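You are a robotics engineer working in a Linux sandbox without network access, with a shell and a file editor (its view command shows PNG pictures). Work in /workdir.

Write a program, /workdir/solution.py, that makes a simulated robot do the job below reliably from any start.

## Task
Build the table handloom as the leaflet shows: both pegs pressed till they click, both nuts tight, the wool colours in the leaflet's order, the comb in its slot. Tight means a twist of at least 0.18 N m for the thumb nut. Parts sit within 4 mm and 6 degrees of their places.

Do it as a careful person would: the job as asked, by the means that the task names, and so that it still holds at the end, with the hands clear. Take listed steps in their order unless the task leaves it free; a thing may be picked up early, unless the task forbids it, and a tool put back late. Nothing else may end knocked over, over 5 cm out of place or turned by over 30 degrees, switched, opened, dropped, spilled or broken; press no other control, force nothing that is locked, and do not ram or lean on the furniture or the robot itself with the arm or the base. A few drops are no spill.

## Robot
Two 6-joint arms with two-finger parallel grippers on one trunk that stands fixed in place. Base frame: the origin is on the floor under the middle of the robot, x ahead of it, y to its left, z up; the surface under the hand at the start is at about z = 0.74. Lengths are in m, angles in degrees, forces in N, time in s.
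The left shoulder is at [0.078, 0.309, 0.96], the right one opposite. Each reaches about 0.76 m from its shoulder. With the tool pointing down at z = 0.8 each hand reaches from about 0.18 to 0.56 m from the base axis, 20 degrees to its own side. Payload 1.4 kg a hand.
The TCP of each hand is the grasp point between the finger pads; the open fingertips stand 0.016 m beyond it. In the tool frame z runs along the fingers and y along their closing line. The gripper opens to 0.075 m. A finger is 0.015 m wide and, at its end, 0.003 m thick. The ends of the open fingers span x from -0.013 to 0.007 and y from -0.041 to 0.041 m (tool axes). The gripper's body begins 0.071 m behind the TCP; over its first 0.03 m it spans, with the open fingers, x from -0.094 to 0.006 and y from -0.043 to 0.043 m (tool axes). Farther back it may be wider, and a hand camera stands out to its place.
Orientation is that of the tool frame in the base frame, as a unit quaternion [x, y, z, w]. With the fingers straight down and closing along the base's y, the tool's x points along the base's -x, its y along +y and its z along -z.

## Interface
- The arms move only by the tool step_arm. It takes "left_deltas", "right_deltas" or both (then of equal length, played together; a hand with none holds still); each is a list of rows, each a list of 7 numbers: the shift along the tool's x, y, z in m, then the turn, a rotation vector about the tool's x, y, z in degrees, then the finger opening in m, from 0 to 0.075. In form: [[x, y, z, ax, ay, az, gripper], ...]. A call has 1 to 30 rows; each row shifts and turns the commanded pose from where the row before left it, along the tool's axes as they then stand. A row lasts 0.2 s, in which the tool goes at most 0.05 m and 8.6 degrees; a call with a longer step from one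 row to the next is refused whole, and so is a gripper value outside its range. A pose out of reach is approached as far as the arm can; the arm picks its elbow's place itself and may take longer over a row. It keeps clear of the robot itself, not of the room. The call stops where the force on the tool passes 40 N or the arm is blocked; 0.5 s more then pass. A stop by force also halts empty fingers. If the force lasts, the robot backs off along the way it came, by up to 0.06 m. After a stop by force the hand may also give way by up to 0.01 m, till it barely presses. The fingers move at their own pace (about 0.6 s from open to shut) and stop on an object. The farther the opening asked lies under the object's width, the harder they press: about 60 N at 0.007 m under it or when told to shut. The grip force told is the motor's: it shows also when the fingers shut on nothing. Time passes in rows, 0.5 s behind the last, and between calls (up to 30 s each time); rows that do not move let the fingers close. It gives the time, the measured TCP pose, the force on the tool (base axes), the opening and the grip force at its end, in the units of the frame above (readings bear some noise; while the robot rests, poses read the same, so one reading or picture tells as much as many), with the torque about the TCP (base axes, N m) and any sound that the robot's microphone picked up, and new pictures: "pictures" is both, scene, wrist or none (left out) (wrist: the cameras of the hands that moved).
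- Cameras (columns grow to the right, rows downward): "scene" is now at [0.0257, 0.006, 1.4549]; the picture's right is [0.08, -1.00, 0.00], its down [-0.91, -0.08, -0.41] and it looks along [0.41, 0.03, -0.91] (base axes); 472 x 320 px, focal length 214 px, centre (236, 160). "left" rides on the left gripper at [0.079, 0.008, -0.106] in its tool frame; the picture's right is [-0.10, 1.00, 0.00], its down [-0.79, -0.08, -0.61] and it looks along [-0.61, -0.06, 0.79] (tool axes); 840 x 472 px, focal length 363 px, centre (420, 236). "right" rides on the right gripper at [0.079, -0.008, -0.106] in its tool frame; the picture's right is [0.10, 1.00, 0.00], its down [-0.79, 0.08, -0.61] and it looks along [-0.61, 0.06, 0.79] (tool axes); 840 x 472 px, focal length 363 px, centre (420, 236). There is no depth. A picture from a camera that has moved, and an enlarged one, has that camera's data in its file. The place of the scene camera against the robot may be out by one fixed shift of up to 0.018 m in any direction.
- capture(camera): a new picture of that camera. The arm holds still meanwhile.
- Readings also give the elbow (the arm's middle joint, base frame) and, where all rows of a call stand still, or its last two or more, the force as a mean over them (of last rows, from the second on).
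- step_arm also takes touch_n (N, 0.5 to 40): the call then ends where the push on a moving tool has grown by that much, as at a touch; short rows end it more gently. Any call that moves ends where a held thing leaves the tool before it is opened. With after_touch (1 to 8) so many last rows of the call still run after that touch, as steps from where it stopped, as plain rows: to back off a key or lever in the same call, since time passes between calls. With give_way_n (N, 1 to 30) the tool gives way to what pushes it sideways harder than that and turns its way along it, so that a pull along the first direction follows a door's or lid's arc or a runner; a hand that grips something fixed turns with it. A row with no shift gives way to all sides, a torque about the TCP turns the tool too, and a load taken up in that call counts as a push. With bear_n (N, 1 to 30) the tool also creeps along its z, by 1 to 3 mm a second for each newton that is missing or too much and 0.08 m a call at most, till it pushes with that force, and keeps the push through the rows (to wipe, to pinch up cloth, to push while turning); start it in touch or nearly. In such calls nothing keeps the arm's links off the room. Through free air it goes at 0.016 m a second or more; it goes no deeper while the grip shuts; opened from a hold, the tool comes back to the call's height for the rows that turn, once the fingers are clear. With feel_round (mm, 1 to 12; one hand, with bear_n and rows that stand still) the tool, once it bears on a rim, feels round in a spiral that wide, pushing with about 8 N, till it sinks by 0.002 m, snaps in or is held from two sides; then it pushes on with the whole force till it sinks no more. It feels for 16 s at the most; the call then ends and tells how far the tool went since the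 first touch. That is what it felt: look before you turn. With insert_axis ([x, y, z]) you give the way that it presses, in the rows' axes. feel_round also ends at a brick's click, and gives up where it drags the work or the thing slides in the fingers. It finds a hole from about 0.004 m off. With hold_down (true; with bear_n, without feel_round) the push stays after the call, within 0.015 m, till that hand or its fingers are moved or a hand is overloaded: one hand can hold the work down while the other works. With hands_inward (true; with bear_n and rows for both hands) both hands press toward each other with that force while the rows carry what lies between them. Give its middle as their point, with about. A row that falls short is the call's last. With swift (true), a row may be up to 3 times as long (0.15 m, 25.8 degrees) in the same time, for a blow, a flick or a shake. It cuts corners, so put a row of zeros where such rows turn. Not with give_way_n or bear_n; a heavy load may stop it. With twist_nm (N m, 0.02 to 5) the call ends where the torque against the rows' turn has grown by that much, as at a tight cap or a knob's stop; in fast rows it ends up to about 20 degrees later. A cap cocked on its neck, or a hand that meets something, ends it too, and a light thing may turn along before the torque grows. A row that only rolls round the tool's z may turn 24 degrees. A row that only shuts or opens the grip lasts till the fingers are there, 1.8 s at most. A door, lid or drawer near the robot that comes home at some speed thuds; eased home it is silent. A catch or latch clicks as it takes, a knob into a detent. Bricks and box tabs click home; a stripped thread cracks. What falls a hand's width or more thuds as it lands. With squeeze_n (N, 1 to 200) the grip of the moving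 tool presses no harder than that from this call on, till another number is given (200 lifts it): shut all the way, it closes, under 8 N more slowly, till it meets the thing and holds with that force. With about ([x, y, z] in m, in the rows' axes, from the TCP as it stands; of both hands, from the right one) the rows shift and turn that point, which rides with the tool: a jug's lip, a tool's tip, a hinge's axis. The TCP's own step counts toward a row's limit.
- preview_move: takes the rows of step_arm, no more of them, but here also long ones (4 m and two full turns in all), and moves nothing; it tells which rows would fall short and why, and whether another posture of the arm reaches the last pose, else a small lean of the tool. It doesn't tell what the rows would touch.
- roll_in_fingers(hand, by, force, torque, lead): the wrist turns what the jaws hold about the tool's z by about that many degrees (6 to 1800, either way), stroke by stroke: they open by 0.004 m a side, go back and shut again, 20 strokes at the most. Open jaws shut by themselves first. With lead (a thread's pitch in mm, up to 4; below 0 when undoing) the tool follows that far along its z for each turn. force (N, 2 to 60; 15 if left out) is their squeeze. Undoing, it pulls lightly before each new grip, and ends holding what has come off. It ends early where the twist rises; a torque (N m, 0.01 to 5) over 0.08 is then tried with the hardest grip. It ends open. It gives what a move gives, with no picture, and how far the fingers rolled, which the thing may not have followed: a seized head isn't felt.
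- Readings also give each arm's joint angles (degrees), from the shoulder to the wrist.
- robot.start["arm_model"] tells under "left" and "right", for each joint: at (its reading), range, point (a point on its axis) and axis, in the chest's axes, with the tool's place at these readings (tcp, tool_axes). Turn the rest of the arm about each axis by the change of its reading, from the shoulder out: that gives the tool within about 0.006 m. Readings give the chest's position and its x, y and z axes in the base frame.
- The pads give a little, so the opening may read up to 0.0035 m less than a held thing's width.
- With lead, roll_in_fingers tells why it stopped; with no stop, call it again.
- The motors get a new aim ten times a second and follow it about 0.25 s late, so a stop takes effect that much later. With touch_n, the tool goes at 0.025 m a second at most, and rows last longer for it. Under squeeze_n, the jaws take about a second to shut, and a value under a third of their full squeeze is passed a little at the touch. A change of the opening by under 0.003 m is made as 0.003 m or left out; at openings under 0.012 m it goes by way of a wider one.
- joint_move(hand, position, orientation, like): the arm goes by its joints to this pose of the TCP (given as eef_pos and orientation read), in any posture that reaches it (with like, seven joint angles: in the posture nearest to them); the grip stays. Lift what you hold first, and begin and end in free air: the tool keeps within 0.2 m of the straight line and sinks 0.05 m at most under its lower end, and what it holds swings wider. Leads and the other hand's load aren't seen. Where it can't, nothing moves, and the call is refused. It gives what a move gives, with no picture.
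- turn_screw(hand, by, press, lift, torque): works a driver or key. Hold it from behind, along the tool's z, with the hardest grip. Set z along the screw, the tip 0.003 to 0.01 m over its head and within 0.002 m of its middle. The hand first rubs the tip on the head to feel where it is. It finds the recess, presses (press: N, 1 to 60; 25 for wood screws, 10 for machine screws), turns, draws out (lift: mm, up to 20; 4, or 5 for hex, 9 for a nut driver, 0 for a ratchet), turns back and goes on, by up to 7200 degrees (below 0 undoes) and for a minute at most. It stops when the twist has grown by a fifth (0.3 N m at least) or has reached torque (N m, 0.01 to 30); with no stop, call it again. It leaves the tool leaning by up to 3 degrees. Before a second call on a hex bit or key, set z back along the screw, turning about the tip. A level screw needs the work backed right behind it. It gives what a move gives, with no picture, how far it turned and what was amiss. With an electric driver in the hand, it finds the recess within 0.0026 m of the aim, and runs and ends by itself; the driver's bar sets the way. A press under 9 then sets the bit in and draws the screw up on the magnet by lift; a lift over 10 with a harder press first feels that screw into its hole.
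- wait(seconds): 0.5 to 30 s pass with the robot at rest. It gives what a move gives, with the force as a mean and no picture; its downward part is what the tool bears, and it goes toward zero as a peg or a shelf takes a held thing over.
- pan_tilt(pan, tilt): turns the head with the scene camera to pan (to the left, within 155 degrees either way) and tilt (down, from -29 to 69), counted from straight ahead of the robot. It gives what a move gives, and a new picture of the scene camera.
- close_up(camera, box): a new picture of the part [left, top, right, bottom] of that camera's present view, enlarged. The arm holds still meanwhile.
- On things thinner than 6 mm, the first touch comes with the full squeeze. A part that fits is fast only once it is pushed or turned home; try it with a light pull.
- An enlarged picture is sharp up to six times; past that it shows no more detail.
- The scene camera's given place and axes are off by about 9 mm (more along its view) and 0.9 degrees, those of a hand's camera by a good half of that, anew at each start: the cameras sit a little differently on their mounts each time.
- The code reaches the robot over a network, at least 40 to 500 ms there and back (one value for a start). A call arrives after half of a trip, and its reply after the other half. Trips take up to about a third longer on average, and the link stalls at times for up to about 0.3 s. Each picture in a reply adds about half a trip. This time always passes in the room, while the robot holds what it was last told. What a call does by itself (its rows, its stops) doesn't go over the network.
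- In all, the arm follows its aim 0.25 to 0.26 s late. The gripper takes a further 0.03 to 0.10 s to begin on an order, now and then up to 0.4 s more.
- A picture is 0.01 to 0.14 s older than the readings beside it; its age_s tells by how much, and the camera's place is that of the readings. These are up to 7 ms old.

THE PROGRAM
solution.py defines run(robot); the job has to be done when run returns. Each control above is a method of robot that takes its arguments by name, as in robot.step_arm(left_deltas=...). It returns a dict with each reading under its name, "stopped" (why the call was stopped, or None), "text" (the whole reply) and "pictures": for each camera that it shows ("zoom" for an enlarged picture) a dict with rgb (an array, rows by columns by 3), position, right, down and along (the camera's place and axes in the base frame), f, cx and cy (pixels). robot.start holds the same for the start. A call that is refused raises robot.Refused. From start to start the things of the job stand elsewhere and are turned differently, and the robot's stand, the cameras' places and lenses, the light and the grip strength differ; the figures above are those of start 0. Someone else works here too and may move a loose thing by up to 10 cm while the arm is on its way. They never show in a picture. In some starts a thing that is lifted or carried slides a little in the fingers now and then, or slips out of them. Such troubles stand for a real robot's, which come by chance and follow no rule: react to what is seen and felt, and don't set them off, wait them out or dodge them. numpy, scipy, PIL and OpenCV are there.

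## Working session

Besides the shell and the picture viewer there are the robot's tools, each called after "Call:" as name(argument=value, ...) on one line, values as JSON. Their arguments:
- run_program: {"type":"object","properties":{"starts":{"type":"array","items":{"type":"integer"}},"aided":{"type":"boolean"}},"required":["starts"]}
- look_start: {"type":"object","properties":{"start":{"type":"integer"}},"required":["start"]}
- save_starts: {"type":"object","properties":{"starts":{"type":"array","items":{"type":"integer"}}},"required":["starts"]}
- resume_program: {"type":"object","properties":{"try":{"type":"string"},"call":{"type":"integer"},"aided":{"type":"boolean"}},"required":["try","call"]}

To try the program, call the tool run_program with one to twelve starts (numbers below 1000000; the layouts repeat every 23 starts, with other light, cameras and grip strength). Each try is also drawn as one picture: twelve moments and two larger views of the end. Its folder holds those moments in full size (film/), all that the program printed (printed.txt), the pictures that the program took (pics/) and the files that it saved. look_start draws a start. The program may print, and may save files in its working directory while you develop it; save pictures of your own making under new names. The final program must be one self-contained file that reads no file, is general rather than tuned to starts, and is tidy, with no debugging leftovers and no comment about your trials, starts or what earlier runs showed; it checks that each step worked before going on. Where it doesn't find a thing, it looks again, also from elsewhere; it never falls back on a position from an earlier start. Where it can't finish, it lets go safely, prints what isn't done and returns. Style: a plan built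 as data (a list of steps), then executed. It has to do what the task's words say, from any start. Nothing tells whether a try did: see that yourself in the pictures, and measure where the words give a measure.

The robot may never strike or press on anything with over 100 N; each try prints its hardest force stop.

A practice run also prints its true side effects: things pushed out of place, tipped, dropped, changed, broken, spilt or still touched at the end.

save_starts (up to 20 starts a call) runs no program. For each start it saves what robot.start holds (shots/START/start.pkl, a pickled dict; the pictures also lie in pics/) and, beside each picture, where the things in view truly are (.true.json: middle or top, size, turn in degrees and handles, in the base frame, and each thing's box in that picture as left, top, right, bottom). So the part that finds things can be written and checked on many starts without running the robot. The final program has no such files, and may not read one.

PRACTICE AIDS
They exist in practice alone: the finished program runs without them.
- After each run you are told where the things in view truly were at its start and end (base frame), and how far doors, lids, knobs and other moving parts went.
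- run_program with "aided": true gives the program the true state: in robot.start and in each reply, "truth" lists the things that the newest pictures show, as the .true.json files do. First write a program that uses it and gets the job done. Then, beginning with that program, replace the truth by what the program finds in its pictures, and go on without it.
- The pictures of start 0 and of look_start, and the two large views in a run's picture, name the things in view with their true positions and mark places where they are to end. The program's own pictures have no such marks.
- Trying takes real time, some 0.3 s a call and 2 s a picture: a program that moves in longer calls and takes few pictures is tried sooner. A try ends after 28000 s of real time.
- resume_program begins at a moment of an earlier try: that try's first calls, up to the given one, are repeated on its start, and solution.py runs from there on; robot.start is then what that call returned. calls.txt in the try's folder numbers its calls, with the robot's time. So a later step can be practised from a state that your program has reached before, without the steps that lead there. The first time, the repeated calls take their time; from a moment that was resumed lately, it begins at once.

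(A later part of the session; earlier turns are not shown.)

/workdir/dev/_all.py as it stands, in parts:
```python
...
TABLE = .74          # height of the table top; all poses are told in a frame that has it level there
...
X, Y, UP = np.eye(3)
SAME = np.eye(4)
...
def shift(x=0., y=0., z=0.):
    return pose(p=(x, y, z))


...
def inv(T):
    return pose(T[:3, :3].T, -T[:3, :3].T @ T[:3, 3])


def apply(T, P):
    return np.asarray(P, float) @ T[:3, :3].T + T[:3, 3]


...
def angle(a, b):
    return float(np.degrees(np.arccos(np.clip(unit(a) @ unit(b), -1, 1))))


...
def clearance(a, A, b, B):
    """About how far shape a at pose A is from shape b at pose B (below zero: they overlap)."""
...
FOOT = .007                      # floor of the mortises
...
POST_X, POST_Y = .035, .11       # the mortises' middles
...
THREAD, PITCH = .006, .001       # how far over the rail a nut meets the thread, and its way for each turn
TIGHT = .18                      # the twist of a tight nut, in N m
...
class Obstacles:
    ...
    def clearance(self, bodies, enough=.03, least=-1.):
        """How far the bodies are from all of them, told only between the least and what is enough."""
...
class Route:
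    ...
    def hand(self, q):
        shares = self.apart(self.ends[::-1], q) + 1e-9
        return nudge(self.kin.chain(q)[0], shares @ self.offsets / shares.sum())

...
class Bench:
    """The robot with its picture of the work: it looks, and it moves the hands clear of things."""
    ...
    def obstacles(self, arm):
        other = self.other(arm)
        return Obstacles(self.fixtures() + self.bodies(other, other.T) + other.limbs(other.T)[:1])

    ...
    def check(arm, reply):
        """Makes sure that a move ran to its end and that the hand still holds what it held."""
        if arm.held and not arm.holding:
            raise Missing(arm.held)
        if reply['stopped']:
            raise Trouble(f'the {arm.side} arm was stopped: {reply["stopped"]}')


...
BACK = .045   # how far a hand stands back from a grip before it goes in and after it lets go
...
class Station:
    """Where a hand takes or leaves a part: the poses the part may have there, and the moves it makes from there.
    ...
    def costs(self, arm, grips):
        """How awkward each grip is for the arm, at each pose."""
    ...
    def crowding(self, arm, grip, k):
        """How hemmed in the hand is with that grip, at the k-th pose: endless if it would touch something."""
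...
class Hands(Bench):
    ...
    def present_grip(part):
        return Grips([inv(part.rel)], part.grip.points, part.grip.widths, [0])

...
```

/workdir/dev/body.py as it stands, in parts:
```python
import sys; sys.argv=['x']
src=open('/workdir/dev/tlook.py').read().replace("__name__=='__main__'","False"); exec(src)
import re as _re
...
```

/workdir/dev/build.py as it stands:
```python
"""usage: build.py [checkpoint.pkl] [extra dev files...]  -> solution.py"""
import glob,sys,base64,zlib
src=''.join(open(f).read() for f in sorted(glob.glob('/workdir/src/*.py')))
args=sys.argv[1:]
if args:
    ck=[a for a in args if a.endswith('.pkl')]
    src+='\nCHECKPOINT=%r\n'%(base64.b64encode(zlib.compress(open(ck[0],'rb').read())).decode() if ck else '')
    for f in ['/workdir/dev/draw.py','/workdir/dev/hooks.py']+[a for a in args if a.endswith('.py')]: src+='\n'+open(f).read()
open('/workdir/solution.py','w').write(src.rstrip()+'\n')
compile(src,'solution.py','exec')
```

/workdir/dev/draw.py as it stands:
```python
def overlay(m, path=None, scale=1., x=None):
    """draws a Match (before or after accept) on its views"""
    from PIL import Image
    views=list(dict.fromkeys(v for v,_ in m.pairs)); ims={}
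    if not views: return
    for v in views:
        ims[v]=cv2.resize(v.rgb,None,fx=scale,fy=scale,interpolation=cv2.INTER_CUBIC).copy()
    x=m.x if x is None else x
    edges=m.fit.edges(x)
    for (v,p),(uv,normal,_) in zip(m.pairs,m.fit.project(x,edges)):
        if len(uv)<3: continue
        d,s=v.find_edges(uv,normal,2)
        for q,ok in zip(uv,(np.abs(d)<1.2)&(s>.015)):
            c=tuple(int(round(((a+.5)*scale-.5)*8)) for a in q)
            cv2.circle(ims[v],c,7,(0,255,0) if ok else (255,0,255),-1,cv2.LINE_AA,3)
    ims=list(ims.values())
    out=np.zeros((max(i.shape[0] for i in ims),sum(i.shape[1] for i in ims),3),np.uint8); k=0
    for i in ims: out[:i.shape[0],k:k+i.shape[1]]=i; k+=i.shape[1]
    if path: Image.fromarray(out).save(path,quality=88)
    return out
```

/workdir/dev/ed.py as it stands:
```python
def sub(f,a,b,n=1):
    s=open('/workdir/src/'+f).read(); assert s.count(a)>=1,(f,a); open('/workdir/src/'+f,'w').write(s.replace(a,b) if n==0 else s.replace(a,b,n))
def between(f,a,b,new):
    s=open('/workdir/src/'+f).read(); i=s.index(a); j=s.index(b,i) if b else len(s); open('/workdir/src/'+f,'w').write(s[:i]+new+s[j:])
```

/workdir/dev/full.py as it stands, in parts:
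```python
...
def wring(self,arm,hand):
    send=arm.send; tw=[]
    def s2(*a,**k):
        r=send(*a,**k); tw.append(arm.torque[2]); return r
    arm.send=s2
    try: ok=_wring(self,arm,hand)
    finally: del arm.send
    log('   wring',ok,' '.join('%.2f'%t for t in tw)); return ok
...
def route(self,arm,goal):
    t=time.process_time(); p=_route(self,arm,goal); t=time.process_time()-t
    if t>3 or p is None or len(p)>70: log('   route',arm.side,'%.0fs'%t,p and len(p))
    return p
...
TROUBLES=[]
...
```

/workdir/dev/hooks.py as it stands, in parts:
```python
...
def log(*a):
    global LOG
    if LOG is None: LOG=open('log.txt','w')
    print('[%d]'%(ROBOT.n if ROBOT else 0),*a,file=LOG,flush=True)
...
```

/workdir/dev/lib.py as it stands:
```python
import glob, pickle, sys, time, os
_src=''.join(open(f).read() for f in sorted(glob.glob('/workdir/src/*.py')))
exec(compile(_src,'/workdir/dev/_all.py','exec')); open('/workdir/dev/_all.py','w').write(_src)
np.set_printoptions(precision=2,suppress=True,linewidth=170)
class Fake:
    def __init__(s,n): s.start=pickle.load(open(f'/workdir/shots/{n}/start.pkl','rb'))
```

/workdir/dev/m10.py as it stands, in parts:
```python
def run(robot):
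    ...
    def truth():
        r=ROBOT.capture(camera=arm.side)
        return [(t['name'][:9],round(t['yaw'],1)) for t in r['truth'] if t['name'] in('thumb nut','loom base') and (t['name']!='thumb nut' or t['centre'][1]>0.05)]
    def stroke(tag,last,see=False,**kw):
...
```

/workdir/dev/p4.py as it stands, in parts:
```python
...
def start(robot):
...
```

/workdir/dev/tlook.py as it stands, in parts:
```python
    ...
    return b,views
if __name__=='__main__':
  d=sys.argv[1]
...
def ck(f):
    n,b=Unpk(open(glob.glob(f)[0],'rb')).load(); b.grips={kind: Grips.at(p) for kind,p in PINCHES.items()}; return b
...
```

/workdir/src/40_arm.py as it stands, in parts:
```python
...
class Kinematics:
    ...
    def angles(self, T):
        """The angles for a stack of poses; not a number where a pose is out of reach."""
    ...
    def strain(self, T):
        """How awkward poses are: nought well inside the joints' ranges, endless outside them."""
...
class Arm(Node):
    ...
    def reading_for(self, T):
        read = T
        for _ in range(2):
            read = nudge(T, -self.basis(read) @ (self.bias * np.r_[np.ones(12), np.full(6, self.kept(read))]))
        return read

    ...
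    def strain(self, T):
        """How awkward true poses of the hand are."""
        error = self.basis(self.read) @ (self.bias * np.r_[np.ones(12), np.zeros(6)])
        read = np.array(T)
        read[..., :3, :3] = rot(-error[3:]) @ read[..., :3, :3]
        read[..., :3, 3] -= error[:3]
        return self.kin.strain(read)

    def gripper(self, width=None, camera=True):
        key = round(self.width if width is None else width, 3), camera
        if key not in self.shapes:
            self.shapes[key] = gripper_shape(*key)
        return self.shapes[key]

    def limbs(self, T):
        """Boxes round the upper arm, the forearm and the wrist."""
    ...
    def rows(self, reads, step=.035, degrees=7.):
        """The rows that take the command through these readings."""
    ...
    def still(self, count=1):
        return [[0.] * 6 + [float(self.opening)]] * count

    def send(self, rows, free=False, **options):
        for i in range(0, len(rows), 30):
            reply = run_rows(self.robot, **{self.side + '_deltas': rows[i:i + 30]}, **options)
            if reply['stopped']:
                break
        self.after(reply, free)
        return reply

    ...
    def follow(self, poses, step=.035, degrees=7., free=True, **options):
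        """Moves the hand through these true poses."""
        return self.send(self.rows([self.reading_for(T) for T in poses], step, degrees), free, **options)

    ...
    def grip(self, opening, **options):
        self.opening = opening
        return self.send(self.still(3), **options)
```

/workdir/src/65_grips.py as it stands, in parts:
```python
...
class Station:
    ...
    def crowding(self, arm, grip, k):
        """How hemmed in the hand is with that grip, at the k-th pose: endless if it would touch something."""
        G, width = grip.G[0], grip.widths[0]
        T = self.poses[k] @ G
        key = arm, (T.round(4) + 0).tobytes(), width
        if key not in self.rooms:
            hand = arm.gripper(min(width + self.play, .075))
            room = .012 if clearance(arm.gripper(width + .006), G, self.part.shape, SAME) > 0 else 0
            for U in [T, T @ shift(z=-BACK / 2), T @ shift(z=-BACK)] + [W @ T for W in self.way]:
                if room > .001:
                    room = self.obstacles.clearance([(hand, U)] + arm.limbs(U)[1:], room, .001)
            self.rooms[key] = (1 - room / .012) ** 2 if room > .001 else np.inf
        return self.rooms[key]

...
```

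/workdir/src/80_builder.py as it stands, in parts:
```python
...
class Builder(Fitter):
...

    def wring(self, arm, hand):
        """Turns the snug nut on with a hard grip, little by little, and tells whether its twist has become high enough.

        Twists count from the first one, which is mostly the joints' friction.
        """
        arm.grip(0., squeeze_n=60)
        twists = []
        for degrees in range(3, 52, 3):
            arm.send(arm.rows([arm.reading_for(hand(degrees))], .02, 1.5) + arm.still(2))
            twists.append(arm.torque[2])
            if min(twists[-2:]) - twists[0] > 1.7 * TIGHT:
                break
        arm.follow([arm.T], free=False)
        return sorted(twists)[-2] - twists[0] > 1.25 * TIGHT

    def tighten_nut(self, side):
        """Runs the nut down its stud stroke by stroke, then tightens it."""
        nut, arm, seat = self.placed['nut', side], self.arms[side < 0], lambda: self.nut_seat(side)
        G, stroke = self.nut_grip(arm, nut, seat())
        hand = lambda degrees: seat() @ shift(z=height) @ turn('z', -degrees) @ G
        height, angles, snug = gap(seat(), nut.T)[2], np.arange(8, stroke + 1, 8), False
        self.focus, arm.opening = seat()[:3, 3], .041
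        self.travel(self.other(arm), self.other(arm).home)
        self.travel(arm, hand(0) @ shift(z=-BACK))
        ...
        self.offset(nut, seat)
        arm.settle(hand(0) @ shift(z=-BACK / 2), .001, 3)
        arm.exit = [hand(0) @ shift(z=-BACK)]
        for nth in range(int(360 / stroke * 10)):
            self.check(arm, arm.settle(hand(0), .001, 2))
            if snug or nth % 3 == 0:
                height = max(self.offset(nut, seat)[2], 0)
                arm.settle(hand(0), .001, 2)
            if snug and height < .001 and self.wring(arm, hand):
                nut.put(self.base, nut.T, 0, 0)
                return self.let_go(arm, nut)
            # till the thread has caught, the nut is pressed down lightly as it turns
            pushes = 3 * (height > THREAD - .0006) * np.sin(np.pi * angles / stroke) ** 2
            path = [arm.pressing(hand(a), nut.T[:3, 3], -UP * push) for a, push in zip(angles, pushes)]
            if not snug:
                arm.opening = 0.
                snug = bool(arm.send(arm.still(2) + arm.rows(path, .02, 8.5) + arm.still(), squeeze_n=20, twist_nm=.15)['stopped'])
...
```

```bash
cd /workdir && grep -E '>>>|heard' runs/035_start3/log.txt | sed "s/('thumb nut', //; s/('loom base', /B/; s/>>> //" | cut -c1-170
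```

```text
[1022] [B-90.0)]
[1023] dry 3 read 2.8 tz 0.04 F [-0.2 -0.2 -0. ]  
[1024] dry 6 read 5.8 tz 0.01 F [ 0.1  1.3 -0.2]  
[1025] dry 9 read 8.6 tz -0.02 F [-0.1 -0.6 -0.6]  
[1026] dry 12 read 11.9 tz 0.02 F [0.9 0.3 0.5]  
[1027] dry 15 read 14.7 tz -0.01 F [ 0.4 -1.1  0.5]  
[1028] dry 18 read 17.8 tz 0.03 F [-0.3  0.4 -1.2]  
[1029] dry 21 read 20.7 tz -0.02 F [ 0.3  0.1 -0.1]  
[1030] dry 24 read 23.6 tz 0.01 F [ 0.3 -0.   0.2]  
[1031] dry 27 read 26.8 tz 0.00 F [-1.  -0.3 -0.5]  
[1032] dry 30 read 29.7 tz -0.02 F [ 0.4 -0.   0.8]  
[1033] dry 33 read 32.9 tz -0.01 F [-0.6 -0.2  0.2]  
[1034] dry 36 read 35.6 tz -0.01 F [-0.8 -0.4  0.5]  
[1037] open [B-90.0)]
[1042] wring 3 read 1.6 tz 0.14 F [-1.  -0.3  0. ] [B-90.0)] 
[1044] wring 6 read 4.5 tz 0.15 F [-2.2 -0.2 -1.2] [B-90.0)] 
[1046] wring 9 read 7.9 tz 0.16 F [ 0.7  0.1 -0.5] [B-90.0)] 
[1048] wring 12 read 10.6 tz 0.12 F [1.6 1.  0.4] [B-90.0)] 
[1050] wring 15 read 13.2 tz 0.19 F [-1.4 -0.  -0.9] [B-90.0)] 
[1052] wring 18 read 15.9 tz 0.22 F [-1.6  0.6 -1.1] [B-90.0)] 
[1054] wring 21 read 18.6 tz 0.24 F [-0.6 -0.4  0.3] [B-90.0)] 
[1056] wring 24 read 21.1 tz 0.28 F [-1.1 -0.2 -0. ] [B-90.0)] 
[1058] wring 27 read 24.2 tz 0.28 F [-1.2 -0.1 -0.7] [B-90.0)] 
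[1060] wring 30 read 27.6 tz 0.27 F [-0.9 -0.2 -0.7] [B-90.0)] 
[1062] wring 33 read 29.7 tz 0.34 F [-0.8  0.5 -0.8] [B-90.0)] 
[1064] wring 36 read 32.7 tz 0.34 F [ 0.3  0.1 -0.9] [B-90.0)] 
[1066] wring 39 read 35.9 tz 0.34 F [-0.9 -0.6  0.4] [B-90.0)] 
[1068] wring 42 read 39.7 tz 0.24 F [ 2.1  1.  -0. ] [B-90.0)] 
[1071] open [B-90.0)]
[1077] wring2 3 read 1.0 tz 0.27 F [-0.1 -0.3  0.5] [B-90.0)] 
[1079] wring2 6 read 3.4 tz 0.36 F [-1.  -1.4 -0.7] [B-90.0)] 
[1081] wring2 9 read 6.1 tz 0.42 F [-0.  -0.4 -0.2] [B-90.0)] 
[1083] wring2 12 read 9.4 tz 0.39 F [-0.5 -0.9 -1.1] [B-90.0)] 
[1085] wring2 15 read 12.5 tz 0.24 F [-0.1 -0.3 -0.1] [B-90.0)] 
[1087] wring2 18 read 16.1 tz 0.18 F [-0.7 -1.  -1.1] [B-90.0)] 
[1089] wring2 21 read 18.8 tz 0.21 F [-1.2 -0.6 -0.7] [B-90.0)] 
[1091] wring2 24 read 20.8 tz 0.37 F [1.6 0.2 1.2] [B-90.0)] 
[1093] wring2 27 read 23.6 tz 0.45 F [-0.4 -1.5  0.9] [B-90.0)] 
[1095] wring2 30 read 26.1 tz 0.49 F [-1.6 -1.3  0.4] [B-90.0)] 
[1097] wring2 33 read 29.1 tz 0.56 F [ 1.6 -0.5  0.7] [B-90.0)] 
[1099] wring2 36 read 31.6 tz 0.64 F [-1.3 -1.1 -0.8] [B-90.0)] 
[1101] wring2 39 read 34.6 tz 0.66 F [ 0.1 -0.7  0.6] [B-90.0)] 
[1103] wring2 42 read 37.4 tz 0.67 F [ 0.9 -2.1  0.6] [B-90.0)] 
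[1105] wring2 45 read 39.8 tz 0.77 F [-1.1 -1.6 -0.1] [B-90.0)] 
[1107] wring2 48 read 42.8 tz 0.78 F [-0.4 -0.7  1. ] [B-90.0)] 
[1109] wring2 51 read 46.1 tz 0.80 F [-0.2 -1.2  1.6] [B-90.0)] 
[1111] wring2 54 read 49.7 tz 0.69 F [-0.4 -0.9 -1.2] [B-90.0)] 
[1113] wring2 57 read 53.3 tz 0.59 F [-0.3 -0.3  0.2] [B-90.0)] 
[1115] wring2 60 read 56.8 tz 0.47 F [-0.3 -1.2  0.5] [B-90.0)] 
[1118] open [B-90.0)]
[1124] twist 0.2 read 0.9 tz -0.08 stopped in row 3 (left hand): the torque grew by the amount asked; the commanded pose is now the measured one [B-90.0)]
[1127] open [B-90.0)]
[1132] twist 0.3 read 0.5 tz -0.04 stopped in row 3 (left hand): the torque grew by the amount asked; the commanded pose is now the measured one [B-90.0)]
[1135] open [B-90.0)]
```

```bash
cd /workdir && cat > /tmp/e.py <<'EOF'
exec(open('/workdir/dev/ed.py').read())
between('80_builder.py','    def wring(self, arm, hand):','    def tighten_nut','''    def wring(self, arm, hand):
        """Turns the snug nut on with a hard grip, little by little, and tells whether its twist has become high enough."""
        idle, twists = arm.torque[2], [0.]
        arm.grip(0., squeeze_n=60)
        for degrees in range(3, 52, 3):
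            arm.send(arm.rows([arm.reading_for(hand(degrees))], .02, 1.5) + arm.still(2))
            twists.append(arm.torque[2] - idle)
            if min(twists[-2:]) > 2 * TIGHT:
                break
        arm.follow([arm.T], free=False)
        return sorted(twists)[-2] > 1.6 * TIGHT

''')
sub('80_builder.py',"if snug and height < .001 and","if snug and height < .4 * THREAD and")
s=open('/workdir/dev/full.py').read()
s=s.replace("send=arm.send; tw=[]","send=arm.send; tw=[arm.torque[2]]")
open('/workdir/dev/full.py','w').write(s)
EOF
python /tmp/e.py; python dev/build.py dev/full.py; rm -rf runs/02[0-6]_start*/v*.pkl; df -h /workdir | tail -1
```

```text
/dev/vda        252G   13G   70G  15% /
```

Call:
run_program(starts=[23,24,25,26,27,28,30,31,32,33,34,6], aided=true)

```text
start 23: the simulator could not run this start; take another

start 24: the simulator could not run this start; take another

start 25: the program ran to its end; ended at 2688 s after 1523 calls; force stops 0; side effects: none; picture: runs/036_start25/film.png
truly, at the start (base frame, m): loom base middle [0.584, -0.017, 0.767], turned -89.0 degrees; warp beam middle [0.476, -0.26, 0.757], turned 5.0 degrees; red heddle rod middle [0.48, -0.306, 0.754], turned 5.0 degrees; warp beam middle [0.483, -0.353, 0.757], turned 5.0 degrees; loom upright middle [0.534, 0.392, 0.754], turned -83.0 degrees; loom upright middle [0.538, 0.303, 0.754], turned -83.0 degrees; bobbin rail middle [0.506, 0.206, 0.766], turned 2.0 degrees; red wool bobbin middle [0.593, -0.398, 0.764], turned -85.0 degrees; blue wool bobbin middle [0.433, -0.411, 0.764], turned -85.0 degrees; cream wool bobbin middle [0.518, -0.465, 0.764], turned -85.0 degrees; green wool bobbin middle [0.598, -0.458, 0.764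], turned -85.0 degrees; yellow wool bobbin middle [0.438, -0.471, 0.764], turned -85.0 degrees; black wool bobbin middle [0.513, -0.404, 0.764], turned -85.0 degrees; small beating comb middle [0.373, 0.29, 0.755], turned -178.0 degrees; warping peg middle [0.353, -0.418, 0.77], turned -85.0 degrees; thumb nut middle [0.353, 0.393, 0.755], turned -88.0 degrees
truly, at the end (base frame, m): loom base middle [0.373, -0.009, 0.767], turned -90.0 degrees; warp beam middle [0.381, -0.009, 0.801], turned 90.0 degrees; red heddle rod middle [0.381, -0.01, 0.845], turned 90.0 degrees; warp beam middle [0.381, -0.01, 0.889], turned 90.0 degrees; loom upright middle [0.394, -0.118, 0.843], turned -90.0 degrees; loom upright middle [0.395, 0.101, 0.843], turned -90.0 degrees; bobbin rail middle [0.408, -0.009, 0.932], turned -90.0 degrees; red wool bobbin middle [0.409, 0.059, 0.944], turned 22.0 degrees; blue wool bobbin middle [0.409, 0.032, 0.944], turned 5.0 degrees; cream wool bobbin middle [0.408, 0.004, 0.944], turned 51.0 degrees; green wool bobbin middle [0.408, -0.023, 0.944], turned 22.0 degrees; yellow wool bobbin middle [0.407, -0.05, 0.944], turned 66.0 degrees; black wool bobbin middle [0.407, -0.077, 0.944], turned -40.0 degrees; small beating comb middle [0.311, -0.009, 0.789], turned -91.0 degrees; warping peg middle [0.314, 0.077, 0.8], turned -9.0 degrees; thumb nut middle [0.407, -0.118, 0.935], turned -157.0 degrees
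calls 1523 real 3398 troubles ['174 upright cannot be put down', '248 peg?', '453 heddle has been moved']

start 26: the simulator could not run this start; take another

start 27: the simulator could not run this start; take another

start 28: the program ran to its end; ended at 2750 s after 1424 calls; force stops 0; side effects: none; picture: runs/036_start28/film.png
truly, at the start (base frame, m): loom base middle [0.599, -0.013, 0.767], turned -93.0 degrees; warp beam middle [0.539, -0.218, 0.757], turned -1.0 degrees; red heddle rod middle [0.538, -0.264, 0.754], turned -1.0 degrees; warp beam middle [0.538, -0.311, 0.757], turned -1.0 degrees; loom upright middle [0.594, 0.419, 0.754], turned -92.0 degrees; loom upright middle [0.585, 0.331, 0.754], turned -92.0 degrees; bobbin rail middle [0.54, 0.239, 0.766], turned -6.0 degrees; red wool bobbin middle [0.642, -0.366, 0.764], turned -91.0 degrees; blue wool bobbin middle [0.482, -0.364, 0.764], turned -91.0 degrees; cream wool bobbin middle [0.561, -0.426, 0.764], turned -91.0 degrees; green wool bobbin middle [0.641, -0.427, 0.764], turned -91.0 degrees; yellow wool bobbin middle [0.481, -0.424, 0.764], turned -91.0 degrees; black wool bobbin middle [0.562, -0.365, 0.764], turned -91.0 degrees; small beating comb middle [0.419, 0.342, 0.755], turned 174.0 degrees; warping peg middle [0.402, -0.363, 0.77], turned -91.0 degrees; thumb nut middle [0.414, 0.446, 0.755], turned -96.0 degrees
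truly, at the end (base frame, m): loom base middle [0.399, 0.008, 0.767], turned -87.0 degrees; warp beam middle [0.406, 0.01, 0.801], turned 93.0 degrees; red heddle rod middle [0.406, 0.007, 0.845], turned 93.0 degrees; warp beam middle [0.407, 0.008, 0.889], turned 93.0 degrees; loom upright middle [0.425, -0.1, 0.843], turned -87.0 degrees; loom upright middle [0.415, 0.118, 0.843], turned -87.0 degrees; bobbin rail middle [0.434, 0.01, 0.932], turned -87.0 degrees; red wool bobbin middle [0.431, 0.077, 0.944], turned -49.0 degrees; blue wool bobbin middle [0.433, 0.05, 0.944], turned 46.0 degrees; cream wool bobbin middle [0.433, 0.023, 0.944], turned 70.0 degrees; green wool bobbin middle [0.434, -0.005, 0.944], turned 23.0 degrees; yellow wool bobbin middle [0.436, -0.031, 0.944], turned 46.0 degrees; black wool bobbin middle [0.437, -0.058, 0.944], turned -20.0 degrees; small beating comb middle [0.337, 0.004, 0.789], turned -87.0 degrees; warping peg middle [0.335, 0.09, 0.801], turned -13.0 degrees; thumb nut middle [0.429, 0.119, 0.935], turned -120.0 degrees
calls 1424 real 3381 troubles []

start 30: the program ran to its end; ended at 2362 s after 1404 calls; force stops 0; side effects: none; picture: runs/036_start30/film.png
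truly, at the start (base frame, m): loom base middle [0.546, -0.11, 0.767], turned -89.0 degrees; warp beam middle [0.467, -0.317, 0.757], turned 3.0 degrees; red heddle rod middle [0.47, -0.363, 0.754], turned 3.0 degrees; warp beam middle [0.472, -0.41, 0.757], turned 3.0 degrees; loom upright middle [0.571, 0.308, 0.754], turned -103.0 degrees; loom upright middle [0.545, 0.224, 0.754], turned -103.0 degrees; bobbin rail middle [0.482, 0.142, 0.766], turned -17.0 degrees; red wool bobbin middle [0.579, -0.459, 0.764], turned -87.0 degrees; blue wool bobbin middle [0.419, -0.466, 0.764], turned -87.0 degrees; cream wool bobbin middle [0.502, -0.523, 0.764], turned -87.0 degrees; green wool bobbin middle [0.582, -0.519, 0.764], turned -87.0 degrees; yellow wool bobbin middle [0.422, -0.527, 0.764], turned -87.0 degrees; black wool bobbin middle [0.499, -0.463, 0.764], turned -87.0 degrees; small beating comb middle [0.385, 0.267, 0.755], turned 163.0 degrees; warping peg middle [0.339, -0.47, 0.77], turned -87.0 degrees; thumb nut middle [0.401, 0.37, 0.755], turned -107.0 degrees
truly, at the end (base frame, m): loom base middle [0.365, -0.046, 0.767], turned -90.0 degrees; warp beam middle [0.373, -0.047, 0.801], turned 90.0 degrees; red heddle rod middle [0.373, -0.047, 0.845], turned 89.0 degrees; warp beam middle [0.374, -0.045, 0.889], turned 89.0 degrees; loom upright middle [0.386, -0.156, 0.843], turned -90.0 degrees; loom upright middle [0.387, 0.064, 0.843], turned -91.0 degrees; bobbin rail middle [0.4, -0.047, 0.932], turned -91.0 degrees; red wool bobbin middle [0.401, 0.02, 0.944], turned 6.0 degrees; blue wool bobbin middle [0.401, -0.006, 0.944], turned -21.0 degrees; cream wool bobbin middle [0.401, -0.034, 0.944], turned 47.0 degrees; green wool bobbin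 middle [0.4, -0.061, 0.944], turned 6.0 degrees; yellow wool bobbin middle [0.399, -0.087, 0.944], turned 47.0 degrees; black wool bobbin middle [0.399, -0.115, 0.944], turned -25.0 degrees; small beating comb middle [0.303, -0.045, 0.79], turned -91.0 degrees; warping peg middle [0.306, 0.039, 0.8], turned 2.0 degrees; thumb nut middle [0.401, 0.064, 0.935], turned 100.0 degrees
calls 1404 real 3137 troubles []

start 31: the program ran to its end; ended at 2502 s after 1409 calls; force stops 0; side effects: none; picture: runs/036_start31/film.png
truly, at the start (base frame, m): loom base middle [0.563, 0.118, 0.767], turned -74.0 degrees; warp beam middle [0.481, -0.114, 0.757], turned 11.0 degrees; red heddle rod middle [0.49, -0.16, 0.754], turned 11.0 degrees; warp beam middle [0.499, -0.206, 0.757], turned 11.0 degrees; loom upright middle [0.528, 0.532, 0.754], turned -82.0 degrees; loom upright middle [0.534, 0.443, 0.754], turned -82.0 degrees; bobbin rail middle [0.506, 0.345, 0.766], turned 4.0 degrees; red wool bobbin middle [0.612, -0.239, 0.764], turned -79.0 degrees; blue wool bobbin middle [0.455, -0.269, 0.764], turned -79.0 degrees; cream wool bobbin middle [0.545, -0.313, 0.764], turned -79.0 degrees; green wool bobbin middle [0.623, -0.298, 0.764], turned -79.0 degrees; yellow wool bobbin middle [0.466, -0.328, 0.764], turned -79.0 degrees; black wool bobbin middle [0.533, -0.254, 0.764], turned -79.0 degrees; small beating comb middle [0.369, 0.425, 0.755], turned -176.0 degrees; warping peg middle [0.376, -0.284, 0.77], turned -79.0 degrees; thumb nut middle [0.347, 0.527, 0.755], turned -86.0 degrees
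truly, at the end (base frame, m): loom base middle [0.37, 0.068, 0.767], turned -89.0 degrees; warp beam middle [0.377, 0.069, 0.801], turned 91.0 degrees; red heddle rod middle [0.377, 0.07, 0.845], turned 91.0 degrees; warp beam middle [0.378, 0.069, 0.889], turned 91.0 degrees; loom upright middle [0.393, -0.041, 0.843], turned -90.0 degrees; loom upright middle [0.39, 0.179, 0.843], turned -90.0 degrees; bobbin rail middle [0.405, 0.069, 0.932], turned -89.0 degrees; red wool bobbin middle [0.404, 0.137, 0.944], turned -22.0 degrees; blue wool bobbin middle [0.404, 0.109, 0.944], turned -48.0 degrees; cream wool bobbin middle [0.405, 0.082, 0.944], turned -4.0 degrees; green wool bobbin middle [0.405, 0.055, 0.944], turned 41.0 degrees; yellow wool bobbin middle [0.406, 0.028, 0.944], turned -4.0 degrees; black wool bobbin middle [0.406, 0.001, 0.944], turned -66.0 degrees; small beating comb middle [0.308, 0.067, 0.789], turned -90.0 degrees; warping peg middle [0.309, 0.152, 0.8], turned 85.0 degrees; thumb nut middle [0.406, -0.041, 0.935], turned 145.0 degrees
calls 1409 real 3226 troubles ['1014 blue bobbin?']

start 32: the simulator could not run this start; take another

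start 33: the simulator could not run this start; take another

start 34: the simulator could not run this start; take another

start 6: the simulator could not run this start; take another
```

```bash
cd /workdir; df -h /workdir | tail -1; free -g | head -2; for r in runs/036_start*; do echo "== $r $(ls $r | wc -l) files; $(tail -1 $r/log.txt 2>/dev/null | cut -c1-80)"; grep -E 'BARRED|!!!|GAVE' $r/log.txt 2>/dev/null | cut -c1-200; done; grep -h wring runs/036_start*/log.txt | cut -c1-140
```

```text
/dev/vda        252G   15G   67G  18% /
               total        used        free      shared  buff/cache   available
Mem:               3           0           2           0           1           3
== runs/036_start23 107 files; [214]       left[1.  1.  0.4 0.1 0.  0.2] right[-0.2  0.4  0.3  0.   0.  -0.1] b
[157] !!! TROUBLE Missing('the upright is not where it was') reach:1623 <- take:1649 <- pick:1660 <- fetch:1829 <- placing:1939
== runs/036_start24 49 files; [94]    pinch right upright tilt 88 width 56.4 of 57.0
== runs/036_start25 780 files; [1523] === checkpoint s23 real 3398s cpu 378s
[174] !!! TROUBLE Trouble('the upright cannot be put down') put_away:1786 <- fetch:1835 <- placing:1939 <- __enter__:141 <- stand_upright:2073
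[248] !!! TROUBLE Missing('the peg is not where it was') reach:1629 <- take:1649 <- pick:1660 <- fetch:1829 <- placing:1939
[453] !!! TROUBLE Trouble('the heddle has been moved') reach:1625 <- take:1649 <- pick:1660 <- fetch:1829 <- placing:1939
== runs/036_start26 52 files; [98]       left[-0.3 -2.  -0.3  0.   0.  -0.1] right[ 0.  -0.8 -0.9 -0.2 -0.1 -0
== runs/036_start27 124 files; [226]    offset upright [-0.2 -0.5 -0.7 -0.   0.  -0.2]
== runs/036_start28 729 files; [1424] === checkpoint s23 real 3381s cpu 350s
== runs/036_start30 708 files; [1404] === checkpoint s23 real 3137s cpu 333s
== runs/036_start31 717 files; [1409] === checkpoint s23 real 3226s cpu 349s
[1014] !!! TROUBLE Missing('the blue bobbin is not where it was') reach:1623 <- take:1649 <- pick:1660 <- fetch:1829 <- placing:1939
== runs/036_start32 106 files; [202]    offset upright [ 0.5  0.7 31.7 -0.  -0.1 -0.1]
== runs/036_start33 81 files; [147]    offset upright [-0.7 -0.8 26.2 -0.3  0.2 -0.2]
== runs/036_start34 115 files; [213]    offset upright [ 0.2  0.5 33.  -0.1 -0.   0.3]
== runs/036_start6 49 files; [93]    pinch right upright tilt 84 width 56.2 of 57.0
[839]    wring True -0.04 -0.03 0.11 0.11 0.15 0.15 0.20 0.26 0.30 0.36 0.42 0.12
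[1031]    wring True 0.03 -0.01 0.09 0.12 0.13 0.14 0.13 0.15 0.16 0.20 0.22 0.22 0.28 0.26 0.33 0.36 0.37 0.39 0.46 -0.01
[752]    wring True 0.02 -0.02 0.12 0.16 0.22 0.23 0.33 0.30 0.25 0.19 0.13 0.18 0.32 0.39 0.45 0.11
[951]    wring True 0.03 0.04 0.05 0.14 0.12 0.13 0.12 0.18 0.15 0.15 0.16 0.18 0.23 0.21 0.27 0.21 0.28 0.34 0.35 0.00
[785]    wring True 0.01 0.00 0.13 0.16 0.15 0.10 0.17 0.24 0.27 0.26 0.33 0.40 0.47 0.11
[962]    wring True 0.00 0.02 0.10 0.17 0.19 0.26 0.31 0.35 0.41 0.43 -0.02
[764]    wring True -0.09 -0.01 0.12 0.17 0.18 0.26 0.32 0.36 0.03
[943]    wring True 0.02 0.03 0.12 0.15 0.25 0.27 0.29 0.38 0.42 0.33 0.30 0.18 0.16 0.25 0.37 0.44 0.53 0.08
```

```bash
cd /workdir && W=230 ./lg 036_start25 120 200 | grep -v '^\[[0-9]*\]       ' | cut -c1-230; cat src/55_survey.py
```

```text
[120] look 120 ['left', 'right', 'scene'] OK | l:base=313/0.96 l:upright=265/0.90 r:upright=307/0.88 s:base=40/1.00 s:upright=188/0.82
[120]    offset upright [-0.3  0.1 32.4 -0.1 -0.1  0. ]
[124] look 124 ['left', 'right', 'scene'] OK | l:base=310/0.96 l:upright=264/0.82 r:upright=307/0.89 s:base=43/1.00 s:upright=183/0.83
[124]    offset upright [ 0.   0.5 24.6 -0.  -0.1  0.1]
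[129] look 129 ['left', 'right', 'scene'] OK | l:base=316/0.97 l:upright=290/0.85 r:base=20/1.00 r:upright=309/0.85 s:base=28/1.00 s:upright=160/0.80
[129]    offset upright [-0.  -0.  -0.7 -0.3  0.2  0.2]
[135] look 135 ['left', 'right', 'scene'] OK | l:base=317/0.96 l:upright=334/0.83 r:upright=314/0.89 s:base=41/1.00 s:upright=243/0.82
[135]    confirm ('upright', 1) True [ 0.3  0.4 -0.5  0.1  0.1  0.2]
[135] === checkpoint s04 real 947s cpu 85s
[135] ##### STEP 4 ('stand_upright', -1)
[141] look 141 ['left', 'scene'] OK | l:upright=319/0.90 s:upright=266/0.95
[143] look 143 ['left'] OK | l:upright=295/0.91
[147]    pinch left upright tilt 0 width 56.4 of 57.0
[149] look 149 ['left'] OK | l:upright=218/0.88
[162] look 162 ['right', 'left', 'scene'] OK | r:base=41/0.98 r:upright=24/0.67 r:upright=270/0.89 l:base=121/0.89 l:upright=218/0.83 s:base=37/1.00 s:upright=136/0.87
[165] look 165 ['right', 'left'] OK | r:base=38/0.97 r:upright=268/0.88 l:base=121/0.87 l:upright=217/0.78
[170]    pinch right upright tilt 52 width 15.2 of 16.0
[174] look 174 ['left', 'right'] OK | l:base=122/0.88 l:upright=273/0.82 r:base=61/0.95 r:upright=263/0.80
[174]    set_down upright False [ 415.4 -143.4  882. ]
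[174]    set_down upright False [ 415.4 -143.4  882. ]
[174] !!! TROUBLE Trouble('the upright cannot be put down') put_away:1786 <- fetch:1835 <- placing:1939 <- __enter__:141 <- stand_upright:2073
[179] look 179 ['right', 'scene'] OK | r:base=62/0.97 r:upright=265/0.77 s:base=45/1.00 s:upright=212/0.79
[182] recovered; unknown: []
[191] look 191 ['left', 'right', 'scene'] OK | l:base=148/0.96 l:upright=254/0.83 r:base=38/1.00 r:upright=243/0.76 s:base=44/1.00 s:upright=193/0.89
[191]    offset upright [-1.8 -1.8 45.8 -0.1  1.   1.1]
[195] look 195 ['left', 'right', 'scene'] OK | l:base=143/0.99 l:upright=261/0.81 r:base=38/1.00 r:upright=248/0.77 s:base=38/1.00 s:upright=165/0.84
[195]    offset upright [-0.5 -0.8 36.7  0.1  0.1  0.2]
[198] look 198 ['left', 'right', 'scene'] OK | l:base=143/0.98 l:upright=260/0.85 r:base=37/1.00 r:upright=248/0.79 s:base=38/1.00 s:upright=165/0.84
[198]    offset upright [-0.5 -0.7 36.6  0.1  0.1  0.2]
# ---------------------------------------------------------------- finding parts

# For each kind: a point inside it that shows its colour, and the ways it may lie, the usual one first
# (its turn, and after how many degrees of yaw it looks the same again).
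RESTS = {
    'base': ((0, 0, DECK), [(SAME, 360)]),
    'upright': ((0, 0, .085), [(turn('x', 90), 360), (turn('x', -90), 360), (turn('y', 90), 360), (turn('y', -90), 360)]),
    'rail': ((0, 0, .007), [(SAME, 180), (turn('y', 90), 360), (turn('y', 118), 360)]),
    'beam': ((0, 0, 0), [(SAME, 180)]),
    'heddle': ((0, 0, 0), [(SAME, 180)]),
    'comb': ((0, 0, .06), [(turn('y', 90), 360)]),
    'nut': ((0, 0, .009), [(SAME, 0), (turn('x', 180), 0), (turn('x', 90), 360)]),
    'peg': ((0, 0, .015), [(SAME, 0), (turn('x', 90), 360)]),
    'bobbin': ((0, 0, .012), [(SAME, 0), (turn('x', 90), 180)]),
}
# Redness, blueness and brightness against the table cloth's (logarithms), in the light and in the shade.
WOOD, WALNUT = [(.32, -.19, .1), (.40, -.34, -.65)], [(.2, .11, .15), (.40, -.06, -.6)]
TINTS = {
    'base': WALNUT, 'rail': WALNUT, 'comb': WALNUT, 'upright': WOOD, 'beam': WOOD, 'peg': WOOD,
    'heddle': [(.7, .08, -.6), (1.1, .05, -1.3)], 'nut': [(.35, -.62, -.1), (.5, -.95, -.6)],
    'red': [(.8, .05, -.8), (1.3, .04, -1.9)], 'blue': [(-.03, .55, -.7), (-.05, .85, -1.7)],
    'cream': [(.19, -.05, .3), (.23, -.1, -.5)], 'green': [(-.3, -.25, -.3), (-.47, -.4, -1.2)],
    'yellow': [(.33, -.65, .1), (.4, -.92, -.7)], 'black': [(.12, .08, -1.), (.3, .08, -2.5)],
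}
PAINTED = {'comb': (.04, .085), 'bobbin': (0, .018)}   # the heights between which a part shows its colour


def off_colour(tint, name):
    """How far tints lie from the range that this part shows."""
    weight = np.float32([1, 1, .12])
    a, b = np.float32(TINTS[name]) * weight
    along = np.clip((tint * weight - a) @ (b - a) / ((b - a) @ (b - a)), 0, 1)
    return np.linalg.norm(tint * weight - a - along[..., None] * (b - a), axis=-1) / (1 + norm(a[:2]) + 4 * max(0, -b[2] - .15))


class Survey:
    """A sharp picture of the whole work area from the head, and searches in it."""

    AREA = (.24, .78), (-.66, .72)

    def __init__(self, lens, picture=None):
        self.view = View(picture or stitch([lens.picture(box) for box in self.tiles(lens)]))
        self.view.lens = lens
        image = cv2.GaussianBlur(self.view.rgb.astype(np.float32), (0, 0), 1.2) + 2
        green = (image[..., 1] > image[..., 0] * 1.05) & (image[..., 1] > image[..., 2])
        image = np.log(image / np.median(image[green], 0).astype(np.float32))
        self.tints = np.dstack([image[..., 0] - image[..., 1], image[..., 2] - image[..., 1], image[..., 1]])

    def tiles(self, lens):
        frame = lens.frame
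        uv = frame.pixel(apply(inv(lens.T), corners(*self.AREA, (TABLE,))))
        low, high = np.maximum(uv.min(0), 0), np.minimum(uv.max(0), frame.size)
        size = frame.size * frame.f / 720
        xs, ys = (np.linspace(a, b - s, int(np.ceil((b - a) / (s - 2)))) for a, b, s in zip(low, high, size))
        return [[float(v) for v in (x, y, x + size[0], y + size[1])] for y in ys for x in xs]

    def pixel(self, P):
        return self.view.pixel(apply(inv(self.view.lens.T), P))

    def cloth(self, P):
        """At which of the points the bare table cloth shows."""
        uv = self.pixel(P)
        red, blue, light = np.moveaxis(View.sample(self.tints, uv), -1, 0)
        return (np.abs(red) < .13) & (np.abs(blue) < .13) & (light > -1.3) & self.view.inside(uv)

    def grid(self, step, z):
        x, y = (np.arange(a, b, step) for a, b in self.AREA)
        return np.stack(np.broadcast_arrays(x[:, None], y[None], z), -1)

    def spots(self, part, paint, step, height, others, deck):
        """Places on the table and trays, or on a deck, where the part's colour shows at that height."""
        layer = self.grid(step, TABLE + (DECK if deck else 0))
        if not deck and part.kind != 'base':
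            layer[cv2.blur(self.cloth(layer).astype(np.float32), (int(.06 / step),) * 2) < .4] += UP * TRAY
        uv = self.pixel(layer + UP * height)
        fits = (View.sample(paint, uv)[..., 0] > .3) & self.view.inside(uv)
        found = layer[cv2.dilate(fits.astype(np.uint8), np.ones((3, 3))) > 0]
        if deck:
            found = found[(np.abs(apply(inv(deck.T), found)[:, :2]) < (.08, .135)).all(1)]
        for other in others:
            back = inv(other.T)
            found = found[~other.shape.hides(apply(back, found + UP * (height + .001)), (back @ self.view.lens.T)[:3, 3], 0)]
        return found

    def candidates(self, part, paint, rest, period, spots, count):
        """Poses at which the shape's edges and colour suit the picture best."""
        view, back, shape = self.view, inv(self.view.lens.T), FROM_AFAR[part.kind]
        low, high = PAINTED.get(part.kind, (-1, 1))
        flesh = np.random.default_rng(0).uniform(shape.skin.min(0), shape.skin.max(0), (600, 3))
        flesh = flesh[(shape.distance(flesh) < -.002) & (flesh[:, 2] > low) & (flesh[:, 2] < high)][:30]
        yaws = np.arange(0, period, min(12, np.degrees(.008 / shape.radius))) if period else [0]
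        cells, found = np.floor(spots[:, :2] / .15) @ (1, 100), []
        for cell in np.unique(cells):
            here = spots[cells == cell]
            C = apply(back, here).astype(np.float32)[:, None]
            for yaw in yaws:
                R = turn('z', yaw) @ rest
                seen = pose(back[:3, :3]) @ R
                colour = View.sample(paint, view.pixel(C + apply(seen, flesh).astype(np.float32))).mean((1, 2))
                good = np.flatnonzero(colour > .25)
                if len(good):
                    P, D, W = shape.outline(apply(inv(shift(*here.mean(0)) @ R), view.lens.T[:3, 3]))
                    chosen = np.linspace(0, len(P) - 1, min(len(P), 90)).astype(int)
                    P, D, W = apply(seen, P[chosen]), D[chosen] @ seen[:3, :3].T, W[chosen]
                    normal = image_normals(C.mean(0) + P, D)
                    score = view.edge_scores(view.pixel(C[good] + P), normal, 1.8) @ W / W.sum() + .5 * colour[good]
                    found += [(score[i], here[good[i]], R) for i in np.argsort(-score)[:6]]
        kept = []
        for score, spot, R in sorted(found, key=lambda f: -f[0]):
            if len(kept) < count and all(norm(spot - s) > .009 or norm(R - Q) > .5 for _, s, Q in kept):
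                kept.append((score, spot, R))
        return [(score, shift(*spot) @ R) for score, spot, R in kept]

    def guesses(self, part, others, screens):
        """For each way in which the part may lie among the others, a list of merits, poses and matches."""
        core, rests = RESTS[part.kind]
        paint = np.exp(-(off_colour(self.tints, part.colour) / .055) ** 2).astype(np.float32)
        decks = [None] + [other for other in others if other.kind == 'base']
        for nth, (deck, (R, period)) in enumerate(itertools.product(decks, rests)):
            x, y, z = apply(R, core)
            floor, found = apply(R, part.shape.skin)[:, 2].min(), []
            spots = self.spots(part, paint, .003 if period else .002, z - floor, others, deck)
            for score, T in self.candidates(part, paint, shift(-x, -y, -floor) @ R, period, spots, 6):
                trial = Part(part.kind, shape=FROM_AFAR[part.kind])
                trial.put(None, T, (20, 20, 1.5), (.4, .4, 4), apply(T, core))
                match = Match([(self.view, trial)], screens, (12, 9, 6, 4, 2, 2) if part.kind == 'base' else (6, 4, 3, 2))
                count, share = match.share(trial)
                T = match.poses(match.x)[trial]
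                if count > 25 and all(clearance(part.shape, T, other.shape, other.T) > -.004 for other in others):
                    found.append((share + .5 * (score - .8) - .1 * (nth > 0), T, match))
            yield sorted(found, key=lambda f: -f[0])

    def find(self, part, others, screens=None):
        """Looks for the part as it usually lies, and tells whether it was found."""
        for merit, T, match in next(self.guesses(part, others, screens))[:1]:
            if merit > .6:
                match.accept()
                part.lay(T)
                return True
        return False

    def near_edge(self, y):
        """How far ahead the table begins, about that far to the left."""
        grid = self.grid(.005, TABLE)
        grid = grid[:, np.abs(grid[0, :, 1] - y) < .15]
        return grid[np.argmax(self.cloth(grid).mean(1) > .4), 0, 0]
```

```bash
cd /workdir && cat > /tmp/t.py <<'EOF'
import sys; sys.argv=['x']
exec(open('/workdir/dev/tlook.py').read().replace("__name__=='__main__'","False"))
np.set_printoptions(precision=3)
for f in ('runs/036_start25/ck_174_look.pkl','runs/036_start25/ck_179_look.pkl'):
    b=ck(f); arm=b.arms[1]; part=arm.held
    place=b.base.T @ shift(POST_X, -POST_Y, FOOT); way=[shift(z=.045)]
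    st=Station(b,part,[place],way,.012,1.); g=b.present_grip(part)
    print(st.costs(arm,g),st.crowding(arm,g,0),'G',g.G[0][:3,2],g.G[0][:3,3],'tilt',angle((place@g.G[0])[:3,2],-UP),'planned',part.grip.G[0][:3,2],part.grip.G[0][:3,3],st.costs(arm,part.grip),st.crowding(arm,part.grip,0))
    T=place@g.G[0]
    print(clearance(arm.gripper(g.widths[0]+.006),g.G[0],part.shape,SAME))
    for U in (T,T@shift(z=-BACK),way[0]@T): print(np.degrees(arm.kin.angles(arm.reading_for(U))).round(),arm.strain(U[None]),st.obstacles.clearance([(arm.gripper(.028),U)]+arm.limbs(U)[1:]), apply(U,arm.gripper(.075).skin)[:,2].min()-TABLE)
EOF
python /tmp/t.py
```

```text
[[0.015]] 0.0 G [ 0.173  0.    -0.985] [ 0.    -0.     0.131] tilt 9.820765087182501 planned [ 0.174  0.    -0.985] [-0.     0.     0.132] [[0.015]] 0.0
0.0006475976396757843
[25. 33. 85. 57. -2. 29.] [0.] 0.03 0.12201081224066024
[25. 30. 80. 65. -3. 29.] [0.] 0.03 0.16635138883716072
[25. 31. 77. 66. -2. 29.] [0.] 0.03 0.16701081224066028
[[0.015]] inf G [ 0.173  0.009 -0.985] [ 0.   -0.    0.13] tilt 9.868865694442556 planned [ 0.174  0.    -0.985] [-0.     0.     0.132] [[0.015]] 0.0
-0.00017236021737657148
[24. 33. 85. 56. -2. 28.] [0.] 0.03 0.12078196838448907
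[25. 29. 80. 65. -2. 29.] [0.] 0.03 0.16511608566883473
[24. 31. 78. 66. -2. 28.] [0.] 0.03 0.1657819683844891
```

```bash
cd /workdir && cat > /tmp/e.py <<'EOF'
exec(open('/workdir/dev/ed.py').read())
sub('65_grips.py',"""            room = .012 if clearance(arm.gripper(width + .006), G, self.part.shape, SAME) > 0 else 0
""","""            room = .012 if arm.held is self.part or clearance(arm.gripper(width + .006), G, self.part.shape, SAME) > 0 else 0
""")
EOF
python /tmp/e.py; cat > dev/drop.py <<'EOF'

# ---- dev: lets parts fall on the way
DROP_P=.3; DROP_SEED=0; DROP_KINDS=None
_DR={}
_travel=Bench.travel
def travel(self,arm,goal):
    if 'rng' not in _DR: _DR['rng']=np.random.default_rng([DROP_SEED,int(abs(self.robot.start['left_eef_pos'][1])*1e5),int(self.robot.start['pictures']['scene']['rgb'].sum())%9973])
    rng,part=_DR['rng'],arm.held
    if part and part not in _DR and (DROP_KINDS is None or part.kind in DROP_KINDS):
        _DR[part]=1
        if rng.uniform()<DROP_P:
            path=self.route(arm,goal)
            if path:
                arm.follow(path[:rng.integers(len(path))+1]); where=apply(inv(self.base.T),part.middle)
                arm.grip(min(arm.width+.014,.075)); r=arm.grip(0.)
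                log('DROPPED',part.name,'at (loom frame)',where*1000,'width %.1f'%(arm.width*1e3)); TROUBLES.append('D:'+part.name.split()[-1])
                self.check(arm,r)
    return _travel(self,arm,goal)
Bench.travel=travel
EOF
python dev/build.py dev/full.py dev/drop.py
```

```text
(no output)
```

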